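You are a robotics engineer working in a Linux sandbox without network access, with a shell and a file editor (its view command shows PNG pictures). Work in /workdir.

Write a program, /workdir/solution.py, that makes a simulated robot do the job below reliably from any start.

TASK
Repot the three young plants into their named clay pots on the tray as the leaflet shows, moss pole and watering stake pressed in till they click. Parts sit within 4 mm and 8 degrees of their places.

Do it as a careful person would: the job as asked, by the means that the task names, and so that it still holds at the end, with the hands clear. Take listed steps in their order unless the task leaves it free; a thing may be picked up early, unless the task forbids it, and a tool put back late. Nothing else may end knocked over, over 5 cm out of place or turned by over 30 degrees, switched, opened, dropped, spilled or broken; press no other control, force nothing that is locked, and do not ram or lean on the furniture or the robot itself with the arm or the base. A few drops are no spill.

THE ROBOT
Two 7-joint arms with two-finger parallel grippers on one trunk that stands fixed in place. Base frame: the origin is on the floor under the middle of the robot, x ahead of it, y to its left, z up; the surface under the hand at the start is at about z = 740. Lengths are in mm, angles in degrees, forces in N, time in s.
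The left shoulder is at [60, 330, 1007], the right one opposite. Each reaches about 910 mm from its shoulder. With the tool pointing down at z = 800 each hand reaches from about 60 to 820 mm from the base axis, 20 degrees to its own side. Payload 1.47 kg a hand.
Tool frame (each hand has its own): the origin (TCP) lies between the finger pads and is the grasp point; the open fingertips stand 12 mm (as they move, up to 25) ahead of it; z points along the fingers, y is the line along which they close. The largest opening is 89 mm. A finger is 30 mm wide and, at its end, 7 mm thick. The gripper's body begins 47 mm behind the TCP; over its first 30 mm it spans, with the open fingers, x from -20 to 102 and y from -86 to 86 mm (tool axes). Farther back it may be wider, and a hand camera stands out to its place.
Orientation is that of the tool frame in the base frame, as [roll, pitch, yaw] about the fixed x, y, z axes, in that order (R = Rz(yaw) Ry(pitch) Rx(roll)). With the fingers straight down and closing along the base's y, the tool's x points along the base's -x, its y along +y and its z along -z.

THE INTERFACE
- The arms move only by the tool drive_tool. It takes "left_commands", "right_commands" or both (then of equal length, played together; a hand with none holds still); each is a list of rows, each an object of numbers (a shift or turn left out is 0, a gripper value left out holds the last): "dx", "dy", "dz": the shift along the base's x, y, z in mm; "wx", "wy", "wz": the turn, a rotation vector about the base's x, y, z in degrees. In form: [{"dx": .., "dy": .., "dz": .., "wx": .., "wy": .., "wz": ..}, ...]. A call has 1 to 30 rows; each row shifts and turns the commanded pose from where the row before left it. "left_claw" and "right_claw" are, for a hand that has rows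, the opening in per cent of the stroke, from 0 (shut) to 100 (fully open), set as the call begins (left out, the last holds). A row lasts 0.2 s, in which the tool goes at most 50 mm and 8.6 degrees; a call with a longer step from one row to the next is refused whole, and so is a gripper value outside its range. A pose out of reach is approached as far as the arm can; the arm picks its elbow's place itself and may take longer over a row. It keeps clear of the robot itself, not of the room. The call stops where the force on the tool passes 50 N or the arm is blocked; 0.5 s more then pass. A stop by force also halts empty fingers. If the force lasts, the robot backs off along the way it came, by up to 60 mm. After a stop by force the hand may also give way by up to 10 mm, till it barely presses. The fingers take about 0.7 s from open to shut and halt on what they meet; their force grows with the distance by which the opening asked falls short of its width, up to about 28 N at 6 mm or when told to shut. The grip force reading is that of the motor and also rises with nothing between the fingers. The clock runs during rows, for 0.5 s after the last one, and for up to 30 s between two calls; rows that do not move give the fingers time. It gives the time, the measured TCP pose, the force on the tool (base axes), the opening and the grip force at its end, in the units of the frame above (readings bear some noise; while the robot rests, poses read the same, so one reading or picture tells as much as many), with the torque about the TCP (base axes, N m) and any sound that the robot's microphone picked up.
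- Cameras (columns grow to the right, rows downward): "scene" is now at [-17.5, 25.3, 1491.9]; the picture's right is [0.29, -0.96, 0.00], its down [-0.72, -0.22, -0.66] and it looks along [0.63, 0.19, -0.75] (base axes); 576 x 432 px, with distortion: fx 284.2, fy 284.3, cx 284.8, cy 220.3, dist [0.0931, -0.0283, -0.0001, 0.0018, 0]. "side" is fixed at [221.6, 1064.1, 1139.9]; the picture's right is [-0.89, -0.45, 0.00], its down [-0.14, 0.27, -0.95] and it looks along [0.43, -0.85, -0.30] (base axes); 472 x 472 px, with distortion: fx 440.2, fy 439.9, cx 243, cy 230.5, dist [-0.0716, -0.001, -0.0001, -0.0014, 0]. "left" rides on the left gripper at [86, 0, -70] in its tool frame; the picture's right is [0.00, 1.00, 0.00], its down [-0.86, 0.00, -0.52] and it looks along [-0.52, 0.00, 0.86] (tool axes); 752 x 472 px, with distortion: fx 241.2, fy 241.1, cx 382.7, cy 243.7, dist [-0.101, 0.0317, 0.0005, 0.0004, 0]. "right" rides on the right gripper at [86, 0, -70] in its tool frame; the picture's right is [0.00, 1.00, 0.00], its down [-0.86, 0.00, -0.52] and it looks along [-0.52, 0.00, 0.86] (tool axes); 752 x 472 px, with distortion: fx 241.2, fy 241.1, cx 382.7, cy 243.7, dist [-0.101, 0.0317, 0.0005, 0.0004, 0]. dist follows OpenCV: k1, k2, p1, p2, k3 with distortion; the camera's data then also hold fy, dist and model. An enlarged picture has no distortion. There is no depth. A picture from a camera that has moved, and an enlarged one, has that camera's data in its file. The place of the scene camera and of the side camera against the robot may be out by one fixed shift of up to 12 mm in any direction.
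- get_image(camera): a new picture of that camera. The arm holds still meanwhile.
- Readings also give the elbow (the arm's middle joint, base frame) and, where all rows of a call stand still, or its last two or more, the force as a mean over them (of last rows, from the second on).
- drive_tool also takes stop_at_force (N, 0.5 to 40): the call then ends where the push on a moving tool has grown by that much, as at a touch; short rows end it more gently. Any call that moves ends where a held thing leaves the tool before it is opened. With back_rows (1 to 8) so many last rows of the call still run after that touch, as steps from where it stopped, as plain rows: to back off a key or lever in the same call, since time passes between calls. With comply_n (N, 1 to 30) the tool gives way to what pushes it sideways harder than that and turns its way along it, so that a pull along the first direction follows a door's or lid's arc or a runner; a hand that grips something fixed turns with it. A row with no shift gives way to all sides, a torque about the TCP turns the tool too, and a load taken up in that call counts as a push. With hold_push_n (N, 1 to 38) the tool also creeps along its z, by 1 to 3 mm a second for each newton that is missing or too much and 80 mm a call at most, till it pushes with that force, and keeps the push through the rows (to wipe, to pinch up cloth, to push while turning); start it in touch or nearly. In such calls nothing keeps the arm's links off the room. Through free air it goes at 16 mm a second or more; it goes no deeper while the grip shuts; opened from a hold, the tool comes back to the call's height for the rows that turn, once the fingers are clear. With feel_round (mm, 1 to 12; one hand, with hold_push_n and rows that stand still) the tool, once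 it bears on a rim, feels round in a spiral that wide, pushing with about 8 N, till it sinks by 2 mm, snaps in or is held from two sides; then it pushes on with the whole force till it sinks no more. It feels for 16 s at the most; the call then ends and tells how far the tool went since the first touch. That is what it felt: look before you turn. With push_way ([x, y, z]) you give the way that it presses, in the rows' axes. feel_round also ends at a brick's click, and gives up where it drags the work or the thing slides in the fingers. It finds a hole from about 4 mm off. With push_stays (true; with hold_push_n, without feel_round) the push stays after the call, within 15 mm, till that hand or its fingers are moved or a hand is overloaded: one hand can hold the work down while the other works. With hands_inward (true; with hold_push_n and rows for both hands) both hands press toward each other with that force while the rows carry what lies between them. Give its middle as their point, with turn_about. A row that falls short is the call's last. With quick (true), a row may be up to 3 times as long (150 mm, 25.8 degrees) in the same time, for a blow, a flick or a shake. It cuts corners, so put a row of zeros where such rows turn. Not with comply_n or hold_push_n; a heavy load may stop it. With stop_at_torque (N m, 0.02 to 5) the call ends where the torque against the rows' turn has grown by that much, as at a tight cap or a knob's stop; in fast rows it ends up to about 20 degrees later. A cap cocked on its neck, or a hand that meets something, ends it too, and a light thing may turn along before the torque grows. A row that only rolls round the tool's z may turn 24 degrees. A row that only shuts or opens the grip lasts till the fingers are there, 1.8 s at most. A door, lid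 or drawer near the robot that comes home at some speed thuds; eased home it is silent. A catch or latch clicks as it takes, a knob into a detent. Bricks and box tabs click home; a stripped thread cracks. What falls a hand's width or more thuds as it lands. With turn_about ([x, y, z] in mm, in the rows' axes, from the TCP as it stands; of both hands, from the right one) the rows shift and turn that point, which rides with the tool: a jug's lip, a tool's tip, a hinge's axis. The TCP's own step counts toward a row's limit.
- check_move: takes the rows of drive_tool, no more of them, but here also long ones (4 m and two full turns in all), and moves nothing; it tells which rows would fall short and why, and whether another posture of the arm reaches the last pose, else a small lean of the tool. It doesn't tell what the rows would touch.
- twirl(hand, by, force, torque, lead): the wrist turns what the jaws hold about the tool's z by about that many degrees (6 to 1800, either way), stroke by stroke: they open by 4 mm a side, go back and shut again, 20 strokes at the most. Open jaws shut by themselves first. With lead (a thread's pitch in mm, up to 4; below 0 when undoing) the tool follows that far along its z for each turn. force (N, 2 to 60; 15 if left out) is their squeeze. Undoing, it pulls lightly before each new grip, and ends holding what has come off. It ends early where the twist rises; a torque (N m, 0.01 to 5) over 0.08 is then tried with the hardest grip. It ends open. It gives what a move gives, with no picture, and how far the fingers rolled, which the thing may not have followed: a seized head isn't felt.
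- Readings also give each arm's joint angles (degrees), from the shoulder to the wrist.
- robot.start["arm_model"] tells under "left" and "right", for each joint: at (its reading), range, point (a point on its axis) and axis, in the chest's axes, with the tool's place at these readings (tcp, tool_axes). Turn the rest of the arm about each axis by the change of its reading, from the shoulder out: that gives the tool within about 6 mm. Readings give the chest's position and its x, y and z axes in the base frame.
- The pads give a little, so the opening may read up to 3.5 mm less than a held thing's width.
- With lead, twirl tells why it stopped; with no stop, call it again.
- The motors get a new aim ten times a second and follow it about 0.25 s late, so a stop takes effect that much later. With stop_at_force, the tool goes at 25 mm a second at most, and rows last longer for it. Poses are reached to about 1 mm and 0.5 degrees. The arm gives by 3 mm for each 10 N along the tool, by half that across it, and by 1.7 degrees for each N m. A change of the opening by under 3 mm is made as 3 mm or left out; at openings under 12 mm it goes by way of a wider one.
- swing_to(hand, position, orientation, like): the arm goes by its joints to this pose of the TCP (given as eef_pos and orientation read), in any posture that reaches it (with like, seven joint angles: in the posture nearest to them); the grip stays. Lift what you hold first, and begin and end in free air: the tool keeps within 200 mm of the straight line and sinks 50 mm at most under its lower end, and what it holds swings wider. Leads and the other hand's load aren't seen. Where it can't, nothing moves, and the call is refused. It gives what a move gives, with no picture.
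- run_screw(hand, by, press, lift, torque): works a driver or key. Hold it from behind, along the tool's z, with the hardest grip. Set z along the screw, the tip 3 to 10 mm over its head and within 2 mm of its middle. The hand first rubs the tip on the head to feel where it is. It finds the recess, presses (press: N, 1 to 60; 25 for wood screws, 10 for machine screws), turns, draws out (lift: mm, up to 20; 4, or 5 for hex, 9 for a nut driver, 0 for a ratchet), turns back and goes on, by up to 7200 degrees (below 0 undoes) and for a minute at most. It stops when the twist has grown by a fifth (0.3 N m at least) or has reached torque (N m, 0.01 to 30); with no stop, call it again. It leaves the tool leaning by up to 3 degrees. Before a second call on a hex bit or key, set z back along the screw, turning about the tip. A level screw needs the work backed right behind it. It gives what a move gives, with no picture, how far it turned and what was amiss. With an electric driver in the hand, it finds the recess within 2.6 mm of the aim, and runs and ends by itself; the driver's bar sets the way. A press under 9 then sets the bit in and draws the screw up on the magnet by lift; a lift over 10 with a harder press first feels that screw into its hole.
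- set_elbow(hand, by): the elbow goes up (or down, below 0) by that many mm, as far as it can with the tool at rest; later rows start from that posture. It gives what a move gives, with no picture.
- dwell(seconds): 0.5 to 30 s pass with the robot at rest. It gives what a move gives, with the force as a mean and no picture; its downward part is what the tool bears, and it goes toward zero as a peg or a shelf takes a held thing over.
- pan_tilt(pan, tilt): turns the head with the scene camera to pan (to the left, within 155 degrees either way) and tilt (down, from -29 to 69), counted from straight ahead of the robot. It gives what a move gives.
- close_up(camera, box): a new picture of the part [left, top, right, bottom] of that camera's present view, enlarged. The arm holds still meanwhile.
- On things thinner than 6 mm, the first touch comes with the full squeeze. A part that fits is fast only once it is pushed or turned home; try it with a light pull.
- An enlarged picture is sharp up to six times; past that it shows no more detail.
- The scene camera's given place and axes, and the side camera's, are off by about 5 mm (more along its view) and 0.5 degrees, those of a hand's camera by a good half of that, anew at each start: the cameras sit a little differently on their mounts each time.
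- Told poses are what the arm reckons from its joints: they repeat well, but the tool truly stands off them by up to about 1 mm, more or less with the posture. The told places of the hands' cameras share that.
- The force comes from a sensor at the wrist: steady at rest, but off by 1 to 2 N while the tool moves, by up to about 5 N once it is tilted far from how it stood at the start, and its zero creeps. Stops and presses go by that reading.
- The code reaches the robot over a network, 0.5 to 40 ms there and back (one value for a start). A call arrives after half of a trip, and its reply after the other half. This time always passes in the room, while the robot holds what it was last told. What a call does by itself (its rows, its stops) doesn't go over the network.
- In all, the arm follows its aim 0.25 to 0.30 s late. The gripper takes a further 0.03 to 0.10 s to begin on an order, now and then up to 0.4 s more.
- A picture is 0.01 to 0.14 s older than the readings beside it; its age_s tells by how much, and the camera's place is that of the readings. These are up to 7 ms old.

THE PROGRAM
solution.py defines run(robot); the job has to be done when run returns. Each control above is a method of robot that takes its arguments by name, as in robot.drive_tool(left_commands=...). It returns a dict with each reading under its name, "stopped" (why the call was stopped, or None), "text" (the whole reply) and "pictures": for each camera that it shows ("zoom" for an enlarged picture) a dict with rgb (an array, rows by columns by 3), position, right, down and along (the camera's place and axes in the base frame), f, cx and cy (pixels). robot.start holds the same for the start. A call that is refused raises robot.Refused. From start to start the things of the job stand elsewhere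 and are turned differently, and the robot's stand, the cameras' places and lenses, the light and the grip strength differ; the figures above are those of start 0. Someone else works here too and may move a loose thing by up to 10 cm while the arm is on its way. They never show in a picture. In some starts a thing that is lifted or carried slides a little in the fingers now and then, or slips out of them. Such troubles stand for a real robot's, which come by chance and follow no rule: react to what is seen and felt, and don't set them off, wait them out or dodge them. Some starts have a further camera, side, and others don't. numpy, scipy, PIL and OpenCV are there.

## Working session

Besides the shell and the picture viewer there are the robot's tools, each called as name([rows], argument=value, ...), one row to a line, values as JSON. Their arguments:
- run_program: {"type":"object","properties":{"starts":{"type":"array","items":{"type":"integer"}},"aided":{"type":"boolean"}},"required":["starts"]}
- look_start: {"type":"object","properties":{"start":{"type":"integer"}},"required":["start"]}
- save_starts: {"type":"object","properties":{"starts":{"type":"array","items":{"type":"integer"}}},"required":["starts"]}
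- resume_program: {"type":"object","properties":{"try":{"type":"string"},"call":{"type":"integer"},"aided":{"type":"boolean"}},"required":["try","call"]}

Start 0 reads:
t: 0.0
left_eef_pos: [434.9, 157.4, 1042.9]
left_orientation: [180.0, 0.0, 180.0]
left_contact_force: [0.0, 0.0, 0.0]
left_ft_torque: [0.0, 0.0, 0.0]
left_opening: 88.8
left_grasp_force: 0.0
left_joint angles: [40.0, -13.3, -13.6, 118.0, -3.2, 74.9, -152.4]
left_elbow: [54.1, 351.0, 1304.0]
right_eef_pos: [437.9, -150.4, 1066.1]
right_orientation: [-179.7, 0.3, 180.0]
right_contact_force: [0.0, 0.0, 0.0]
right_ft_torque: [0.0, 0.0, 0.0]
right_opening: 88.8
right_grasp_force: 0.1
right_joint angles: [86.2, -20.8, -50.9, 112.9, -16.6, 81.0, -140.0]
right_elbow: [96.0, -406.0, 1293.0]
chest position: [-0.1, 0.1, 1007.1]
chest axes: [[1.0, 0.0004, 0.0], [-0.0004, 1.0, 0.0], [0.0, 0.0, 1.0]]
head pan, tilt: [16.7, 48.9]
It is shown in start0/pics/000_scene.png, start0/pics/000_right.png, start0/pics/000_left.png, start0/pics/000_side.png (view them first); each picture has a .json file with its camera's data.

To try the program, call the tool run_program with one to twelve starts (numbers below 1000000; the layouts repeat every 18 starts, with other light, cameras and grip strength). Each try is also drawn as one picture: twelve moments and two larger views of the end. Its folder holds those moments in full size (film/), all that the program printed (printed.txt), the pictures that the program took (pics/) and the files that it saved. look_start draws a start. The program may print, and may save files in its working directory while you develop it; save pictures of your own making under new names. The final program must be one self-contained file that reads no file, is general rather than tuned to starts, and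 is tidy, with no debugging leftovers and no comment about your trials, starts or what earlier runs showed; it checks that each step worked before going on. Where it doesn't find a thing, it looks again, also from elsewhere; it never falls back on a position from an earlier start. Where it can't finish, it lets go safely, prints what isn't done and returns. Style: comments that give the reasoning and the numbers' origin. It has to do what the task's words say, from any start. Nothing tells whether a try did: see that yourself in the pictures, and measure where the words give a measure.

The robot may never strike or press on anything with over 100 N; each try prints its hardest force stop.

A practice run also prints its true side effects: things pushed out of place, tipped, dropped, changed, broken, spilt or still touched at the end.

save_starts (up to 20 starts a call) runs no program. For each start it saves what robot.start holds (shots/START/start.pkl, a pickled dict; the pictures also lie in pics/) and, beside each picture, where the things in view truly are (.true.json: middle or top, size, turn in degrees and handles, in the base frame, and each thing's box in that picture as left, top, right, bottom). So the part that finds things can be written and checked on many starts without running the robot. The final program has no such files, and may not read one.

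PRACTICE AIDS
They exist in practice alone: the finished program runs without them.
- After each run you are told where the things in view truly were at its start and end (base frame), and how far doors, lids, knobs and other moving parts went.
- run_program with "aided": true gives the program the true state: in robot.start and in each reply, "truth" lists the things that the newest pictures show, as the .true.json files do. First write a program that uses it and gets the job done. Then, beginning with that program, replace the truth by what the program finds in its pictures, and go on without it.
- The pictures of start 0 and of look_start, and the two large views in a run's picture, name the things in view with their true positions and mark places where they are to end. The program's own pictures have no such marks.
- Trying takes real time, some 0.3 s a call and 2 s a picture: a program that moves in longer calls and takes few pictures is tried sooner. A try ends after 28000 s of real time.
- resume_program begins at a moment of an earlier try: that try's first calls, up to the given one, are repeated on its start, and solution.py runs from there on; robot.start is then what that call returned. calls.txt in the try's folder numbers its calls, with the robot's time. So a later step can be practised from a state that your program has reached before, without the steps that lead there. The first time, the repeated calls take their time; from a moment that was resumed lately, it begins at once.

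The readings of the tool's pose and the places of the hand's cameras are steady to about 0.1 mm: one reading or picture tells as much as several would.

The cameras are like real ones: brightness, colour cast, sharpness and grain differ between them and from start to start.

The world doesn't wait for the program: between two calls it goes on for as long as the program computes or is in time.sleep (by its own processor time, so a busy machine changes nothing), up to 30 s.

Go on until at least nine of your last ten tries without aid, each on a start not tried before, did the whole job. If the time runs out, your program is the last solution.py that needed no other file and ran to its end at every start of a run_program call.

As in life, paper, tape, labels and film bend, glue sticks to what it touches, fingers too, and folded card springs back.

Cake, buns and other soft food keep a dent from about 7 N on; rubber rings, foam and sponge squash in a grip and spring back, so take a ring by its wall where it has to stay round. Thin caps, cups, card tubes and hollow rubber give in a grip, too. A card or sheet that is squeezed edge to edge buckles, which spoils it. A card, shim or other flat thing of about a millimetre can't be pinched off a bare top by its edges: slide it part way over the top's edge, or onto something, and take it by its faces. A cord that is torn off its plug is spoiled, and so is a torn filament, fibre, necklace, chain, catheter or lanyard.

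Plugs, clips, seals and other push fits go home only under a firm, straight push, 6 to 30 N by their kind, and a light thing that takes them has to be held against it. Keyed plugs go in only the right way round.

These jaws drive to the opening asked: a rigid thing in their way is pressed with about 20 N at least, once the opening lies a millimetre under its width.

```bash
cd /workdir; ls -laR . | head -60; nproc; python3 -c "import cv2, scipy, numpy; print(cv2.__version__, scipy.__version__, numpy.__version__)"; cat start0/pics/*.json
```

```text
.:
total 16
drwxr-xr-x  4 agent agent 4096 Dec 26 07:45 .
drwxr-xr-x 22 root  root  4096 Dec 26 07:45 ..
drwxr-xr-x  2 agent agent 4096 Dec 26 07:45 pics
drwxr-xr-x  3 agent agent 4096 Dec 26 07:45 start0

./pics:
total 8
drwxr-xr-x 2 agent agent 4096 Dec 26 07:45 .
drwxr-xr-x 4 agent agent 4096 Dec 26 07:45 ..

./start0:
total 12
drwxr-xr-x 3 agent agent 4096 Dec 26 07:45 .
drwxr-xr-x 4 agent agent 4096 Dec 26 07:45 ..
drwxr-xr-x 2 agent agent 4096 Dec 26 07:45 pics

./start0/pics:
total 1744
drwxr-xr-x 2 agent agent   4096 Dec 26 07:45 .
drwxr-xr-x 3 agent agent   4096 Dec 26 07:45 ..
-rw-r--r-- 1 agent agent    269 Jan  1  1970 000_left.json
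-rw-r--r-- 1 agent agent 517338 Jan  1  1970 000_left.png
-rw-r--r-- 1 agent agent    273 Jan  1  1970 000_right.json
-rw-r--r-- 1 agent agent 525242 Jan  1  1970 000_right.png
-rw-r--r-- 1 agent agent    274 Jan  1  1970 000_scene.json
-rw-r--r-- 1 agent agent 342967 Jan  1  1970 000_scene.png
-rw-r--r-- 1 agent agent    276 Jan  1  1970 000_side.json
-rw-r--r-- 1 agent agent 365032 Jan  1  1970 000_side.png
2
4.12.0 1.16.1 2.3.5
{"position": [348.6, 158.5, 1113.4], "right": [-0.001, 1.0, 0.0004], "down": [0.8556, 0.0007, 0.5177], "along": [0.5177, 0.0008, -0.8556], "f": 241.2, "cx": 382.7, "cy": 243.7, "fy": 241.1, "dist": [-0.101, 0.0317, 0.0005, 0.0004, 0], "model": "radial", "age_s": 0.016}{"position": [350.4, -150.2, 1135.3], "right": [-0.0004, 1.0, -0.0044], "down": [0.8534, 0.0026, 0.5213], "along": [0.5213, -0.0035, -0.8534], "f": 241.2, "cx": 382.7, "cy": 243.7, "fy": 241.1, "dist": [-0.101, 0.0317, 0.0005, 0.0004, 0], "model": "radial", "age_s": 0.031}{"position": [-17.5, 25.3, 1491.9], "right": [0.2874, -0.9578, 0.0], "down": [-0.7218, -0.2166, -0.6574], "along": [0.6297, 0.1889, -0.7535], "f": 284.2, "cx": 284.8, "cy": 220.3, "fy": 284.3, "dist": [0.0931, -0.0283, -0.0001, 0.0018, 0], "model": "radial", "age_s": 0.037}{"position": [221.6, 1064.1, 1139.9], "right": [-0.892, -0.4521, 0.0], "down": [-0.1364, 0.2691, -0.9534], "along": [0.431, -0.8504, -0.3017], "f": 440.2, "cx": 243.0, "cy": 230.5, "fy": 439.9, "dist": [-0.0716, -0.001, -0.0001, -0.0014, 0], "model": "radial", "age_s": 0.076}
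```

View /workdir/start0/pics/000_scene.png

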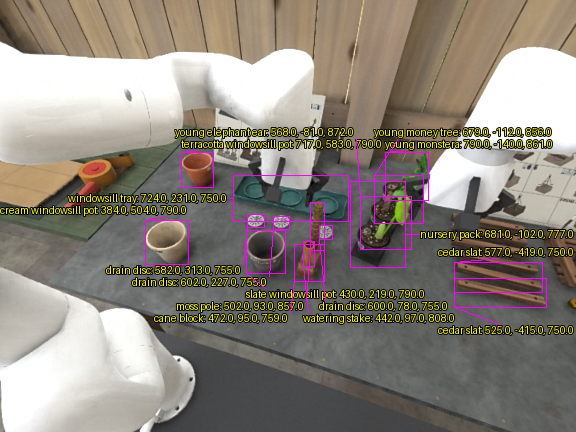

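View /workdir/start0/pics/000_right.png

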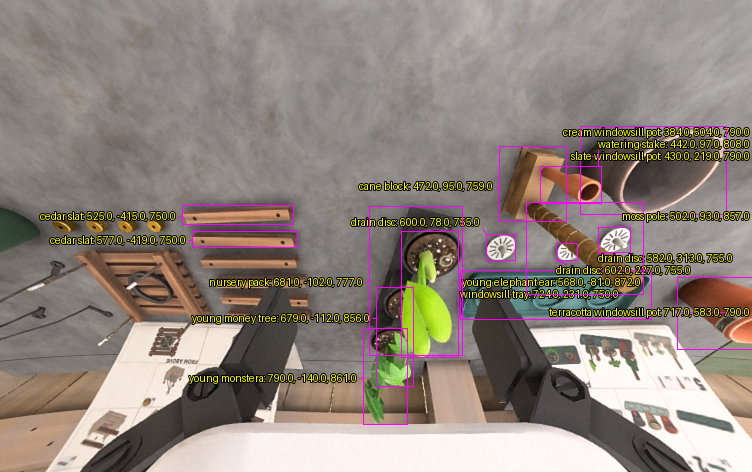

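View /workdir/start0/pics/000_left.png

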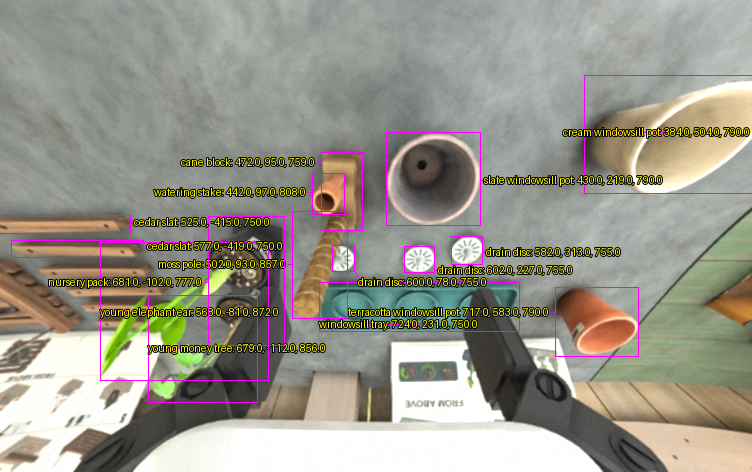

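View /workdir/start0/pics/000_side.png

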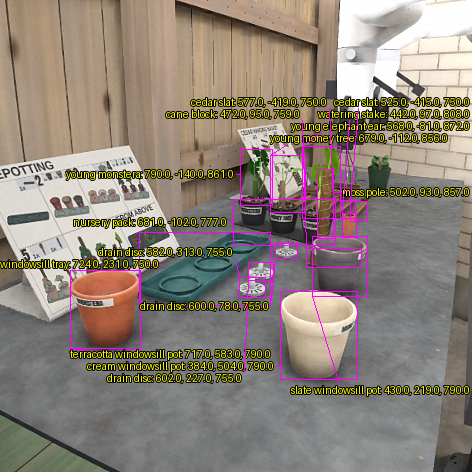

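save_starts(starts=[0,1,2,3,4,5,6,7,8,9,10,11,12,13,14,15,16,17])

```text
shots/0: start.pkl, pics/000_scene.true.json, pics/000_right.true.json, pics/000_left.true.json, pics/000_side.true.json
shots/1: start.pkl, pics/000_scene.true.json, pics/000_right.true.json, pics/000_left.true.json, pics/000_side.true.json
shots/2: start.pkl, pics/000_scene.true.json, pics/000_right.true.json, pics/000_left.true.json, pics/000_side.true.json
shots/3: start.pkl, pics/000_scene.true.json, pics/000_right.true.json, pics/000_left.true.json, pics/000_side.true.json
shots/4: start.pkl, pics/000_scene.true.json, pics/000_right.true.json, pics/000_left.true.json, pics/000_side.true.json
shots/5: start.pkl, pics/000_scene.true.json, pics/000_right.true.json, pics/000_left.true.json, pics/000_side.true.json
shots/6: start.pkl, pics/000_scene.true.json, pics/000_right.true.json, pics/000_left.true.json, pics/000_side.true.json
shots/7: start.pkl, pics/000_scene.true.json, pics/000_right.true.json, pics/000_left.true.json, pics/000_side.true.json
shots/8: start.pkl, pics/000_scene.true.json, pics/000_right.true.json, pics/000_left.true.json, pics/000_side.true.json
shots/9: start.pkl, pics/000_scene.true.json, pics/000_right.true.json, pics/000_left.true.json, pics/000_side.true.json
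shots/10: start.pkl, pics/000_scene.true.json, pics/000_right.true.json, pics/000_left.true.json, pics/000_side.true.json
shots/11: start.pkl, pics/000_scene.true.json, pics/000_right.true.json, pics/000_left.true.json, pics/000_side.true.json
shots/12: start.pkl, pics/000_scene.true.json, pics/000_right.true.json, pics/000_left.true.json, pics/000_side.true.json
shots/13: start.pkl, pics/000_scene.true.json, pics/000_right.true.json, pics/000_left.true.json, pics/000_side.true.json
shots/14: start.pkl, pics/000_scene.true.json, pics/000_right.true.json, pics/000_left.true.json, pics/000_side.true.json
shots/15: start.pkl, pics/000_scene.true.json, pics/000_right.true.json, pics/000_left.true.json, pics/000_side.true.json
shots/16: start.pkl, pics/000_scene.true.json, pics/000_right.true.json, pics/000_left.true.json, pics/000_side.true.json
shots/17: start.pkl, pics/000_scene.true.json, pics/000_right.true.json, pics/000_left.true.json, pics/000_side.true.json
```

```bash
cd /workdir; ls shots/0 shots/0/pics; cat shots/0/pics/000_scene.true.json; python3 -c "
import pickle
d=pickle.load(open('shots/0/start.pkl','rb'))
for k,v in d.items():
    if k=='pictures':
        for c,p in v.items(): print(c,{a:(b if a!='rgb' else b.shape) for a,b in p.items()})
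    else: print(k,':',v)
"
```

```text
shots/0:
pics
start.pkl

shots/0/pics:
000_left.json
000_left.png
000_left.true.json
000_right.json
000_right.png
000_right.true.json
000_scene.json
000_scene.png
000_scene.true.json
000_side.json
000_side.png
000_side.true.json
{"time_s": 0.0, "things": [{"name": "windowsill tray", "centre": [724.0, 231.0, 750.0], "size": [410.0, 125.0, 20.0], "yaw": -90.0, "tilt": 0, "foot_top_z": [740.0, 760.0], "box": [233, 175, 348, 221]}, {"name": "terracotta windowsill pot", "centre": [717.0, 583.0, 790.0], "size": [110.0, 110.0, 101.0], "yaw": 16.0, "tilt": 0, "foot_top_z": [740.0, 841.0], "box": [181, 152, 213, 187]}, {"name": "drain disc", "centre": [582.0, 313.0, 755.0], "size": [56.0, 56.0, 31.0], "yaw": 23.0, "tilt": 0, "foot_top_z": [740.0, 771.0], "box": [247, 214, 264, 227]}, {"name": "young monstera", "centre": [790.0, -140.0, 861.0], "size": [87.0, 100.0, 225.0], "yaw": -15.0, "tilt": 0, "foot_top_z": [748.0, 973.0], "box": [385, 152, 428, 200]}, {"name": "cream windowsill pot", "centre": [384.0, 504.0, 790.0], "size": [110.0, 110.0, 101.0], "yaw": -98.0, "tilt": 0, "foot_top_z": [740.0, 841.0], "box": [145, 220, 188, 264]}, {"name": "drain disc", "centre": [602.0, 227.0, 755.0], "size": [56.0, 56.0, 31.0], "yaw": -93.0, "tilt": 0, "foot_top_z": [740.0, 771.0], "box": [273, 216, 289, 229]}, {"name": "young money tree", "centre": [679.0, -112.0, 856.0], "size": [104.0, 102.0, 217.0], "yaw": -15.0, "tilt": 0, "foot_top_z": [748.0, 965.0], "box": [374, 175, 423, 223]}, {"name": "slate windowsill pot", "centre": [430.0, 219.0, 790.0], "size": [110.0, 110.0, 101.0], "yaw": -81.0, "tilt": 0, "foot_top_z": [740.0, 841.0], "box": [246, 230, 285, 273]}, {"name": "drain disc", "centre": [600.0, 78.0, 755.0], "size": [56.0, 56.0, 31.0], "yaw":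 -71.0, "tilt": 0, "foot_top_z": [740.0, 771.0], "box": [319, 225, 332, 239]}, {"name": "young elephant ear", "centre": [568.0, -81.0, 872.0], "size": [82.0, 100.0, 249.0], "yaw": -15.0, "tilt": 0, "foot_top_z": [748.0, 997.0], "box": [360, 196, 411, 249]}, {"name": "moss pole", "centre": [502.0, 93.0, 857.0], "size": [25.0, 25.0, 222.0], "yaw": -94.0, "tilt": 0, "foot_top_z": [746.0, 968.0], "box": [310, 202, 324, 250]}, {"name": "watering stake", "centre": [442.0, 97.0, 808.0], "size": [28.0, 28.0, 124.0], "yaw": -94.0, "tilt": 0, "foot_top_z": [746.0, 870.0], "box": [303, 241, 314, 266]}, {"name": "cane block", "centre": [472.0, 95.0, 759.0], "size": [60.0, 116.0, 38.0], "yaw": -94.0, "tilt": 0, "foot_top_z": [740.0, 778.0], "box": [294, 244, 324, 281]}, {"name": "nursery pack", "centre": [681.0, -102.0, 777.0], "size": [93.0, 321.0, 75.0], "yaw": -105.0, "tilt": 0, "foot_top_z": [740.0, 815.0], "box": [350, 181, 405, 267]}, {"name": "cedar slat", "centre": [525.0, -415.0, 750.0], "size": [200.0, 20.0, 20.0], "yaw": -88.0, "tilt": 0, "foot_top_z": [740.0, 760.0], "box": [454, 278, 546, 307]}, {"name": "cedar slat", "centre": [577.0, -419.0, 750.0], "size": [200.0, 20.0, 20.0], "yaw": -91.0, "tilt": 0, "foot_top_z": [740.0, 760.0], "box": [454, 262, 542, 292]}]}stopped : None
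text : t: 0.0
left_eef_pos: [434.9, 157.4, 1042.9]
left_orientation: [180.0, 0.0, 180.0]
left_contact_force: [0.0, 0.0, 0.0]
left_ft_torque: [0.0, 0.0, 0.0]
left_opening: 88.8
left_grasp_force: 0.0
left_joint angles: [40.0, -13.3, -13.6, 118.0, -3.2, 74.9, -152.4]
left_elbow: [54.1, 351.0, 1304.0]
right_eef_pos: [437.9, -150.4, 1066.1]
right_orientation: [-179.7, 0.3, 180.0]
right_contact_force: [0.0, 0.0, 0.0]
right_ft_torque: [0.0, 0.0, 0.0]
right_opening: 88.8
right_grasp_force: 0.1
right_joint angles: [86.2, -20.8, -50.9, 112.9, -16.6, 81.0, -140.0]
right_elbow: [96.0, -406.0, 1293.0]
chest position: [-0.1, 0.1, 1007.1]
chest axes: [[1.0, 0.0004, 0.0], [-0.0004, 1.0, 0.0], [0.0, 0.0, 1.0]]
head pan, tilt: [16.7, 48.9]
t : 0.0
left_eef_pos : [434.9, 157.4, 1042.9]
left_orientation : [180.0, 0.0, 180.0]
left_contact_force : [0.0, 0.0, 0.0]
left_ft_torque : [0.0, 0.0, 0.0]
left_opening : 88.8
left_grasp_force : 0.0
left_joint angles : [40.0, -13.3, -13.6, 118.0, -3.2, 74.9, -152.4]
left_elbow : [54.1, 351.0, 1304.0]
right_eef_pos : [437.9, -150.4, 1066.1]
right_orientation : [-179.7, 0.3, 180.0]
right_contact_force : [0.0, 0.0, 0.0]
right_ft_torque : [0.0, 0.0, 0.0]
right_opening : 88.8
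right_grasp_force : 0.1
right_joint angles : [86.2, -20.8, -50.9, 112.9, -16.6, 81.0, -140.0]
right_elbow : [96.0, -406.0, 1293.0]
chest position : [-0.1, 0.1, 1007.1]
chest axes : [[1.0, 0.0004, 0.0], [-0.0004, 1.0, 0.0], [0.0, 0.0, 1.0]]
head pan, tilt : [16.7, 48.9]
scene {'position': array([ -17.5,   25.3, 1491.9]), 'right': array([ 0.2874, -0.9578,  0.    ]), 'down': array([-0.7218, -0.2166, -0.6574]), 'along': array([ 0.6297,  0.1889, -0.7535]), 'f': 284.2, 'cx': 284.8, 'cy': 220.3, 'fy': 284.3, 'dist': array([ 0.0931, -0.0283, -0.0001,  0.0018,  0.    ]), 'model': 'radial', 'age_s': 0.037, 'rgb': (432, 576, 3)}
right {'position': array([ 350.4, -150.2, 1135.3]), 'right': array([-4.0e-04,  1.0e+00, -4.4e-03]), 'down': array([0.8534, 0.0026, 0.5213]), 'along': array([ 0.5213, -0.0035, -0.8534]), 'f': 241.2, 'cx': 382.7, 'cy': 243.7, 'fy': 241.1, 'dist': array([-0.101 ,  0.0317,  0.0005,  0.0004,  0.    ]), 'model': 'radial', 'age_s': 0.031, 'rgb': (472, 752, 3)}
left {'position': array([ 348.6,  158.5, 1113.4]), 'right': array([-1.e-03,  1.e+00,  4.e-04]), 'down': array([8.556e-01, 7.000e-04, 5.177e-01]), 'along': array([ 5.177e-01,  8.000e-04, -8.556e-01]), 'f': 241.2, 'cx': 382.7, 'cy': 243.7, 'fy': 241.1, 'dist': array([-0.101 ,  0.0317,  0.0005,  0.0004,  0.    ]), 'model': 'radial', 'age_s': 0.016, 'rgb': (472, 752, 3)}
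side {'position': array([ 221.6, 1064.1, 1139.9]), 'right': array([-0.892 , -0.4521,  0.    ]), 'down': array([-0.1364,  0.2691, -0.9534]), 'along': array([ 0.431 , -0.8504, -0.3017]), 'f': 440.2, 'cx': 243.0, 'cy': 230.5, 'fy': 439.9, 'dist': array([-0.0716, -0.001 , -0.0001, -0.0014,  0.    ]), 'model': 'radial', 'age_s': 0.076, 'rgb': (472, 472, 3)}
arm_model : {'left': {'at': [40.0, -13.25, -13.64, 117.95, -3.19, 74.94, -152.45], 'range': [[-175.0, 175.0], [-116.0, 118.0], [-175.0, 175.0], [-3.0, 181.0], [-175.0, 175.0], [-95.0, 178.0], [-175.0, 175.0]], 'point': [[60.0, 330.0, 0.0], [60.0, 330.0, 0.0], [8.5, 373.2, 285.2], [54.5, 350.7, 296.9], [367.6, 192.4, 282.8], [367.6, 192.4, 282.8], [435.1, 157.2, 185.8]], 'axis': [[0.0, 0.0, -1.0], [0.6428, 0.766, 0.0], [0.1756, -0.1474, -0.9734], [0.4488, 0.892, -0.0541], [-0.8563, 0.4465, 0.2594], [0.4623, 0.8867, -0.0003], [-0.0003, 0.0005, 1.0]], 'slides': [False, False, False, False, False, False, False], 'tcp': [435.1, 157.1, 36.0], 'tool_axes': [[-1.0, -0.0003, -0.0003], [-0.0003, 1.0, -0.0005], [0.0003, -0.0005, -1.0]]}, 'right': {'at': [86.25, -20.84, -50.87, 112.86, -16.61, 81.0, -140.03], 'range': [[-175.0, 175.0], [-116.0, 118.0], [-175.0, 175.0], [-3.0, 181.0], [-175.0, 175.0], [-95.0, 178.0], [-175.0, 175.0]], 'point': [[60.0, -330.0, 0.0], [60.0, -330.0, 0.0], [53.2, -434.0, 273.8], [95.8, -405.8, 285.6], [378.2, -198.0, 305.6], [378.2, -198.0, 305.6], [436.9, -149.7, 208.7]], 'axis': [[0.0, 0.0, 1.0], [-0.9979, 0.0655, 0.0], [-0.0233, -0.3549, 0.9346], [-0.5823, 0.7647, 0.2759], [0.7579, 0.6334, -0.1562], [-0.6421, 0.7666, -0.0067], [0.0045, -0.005, -1.0]], 'slides': [False, False, False, False, False, False, False], 'tcp': [437.6, -150.4, 58.9], 'tool_axes': [[-1.0, 0.0003, -0.0045], [0.0003, 1.0, -0.005], [0.0045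, -0.005, -1.0]]}}
```

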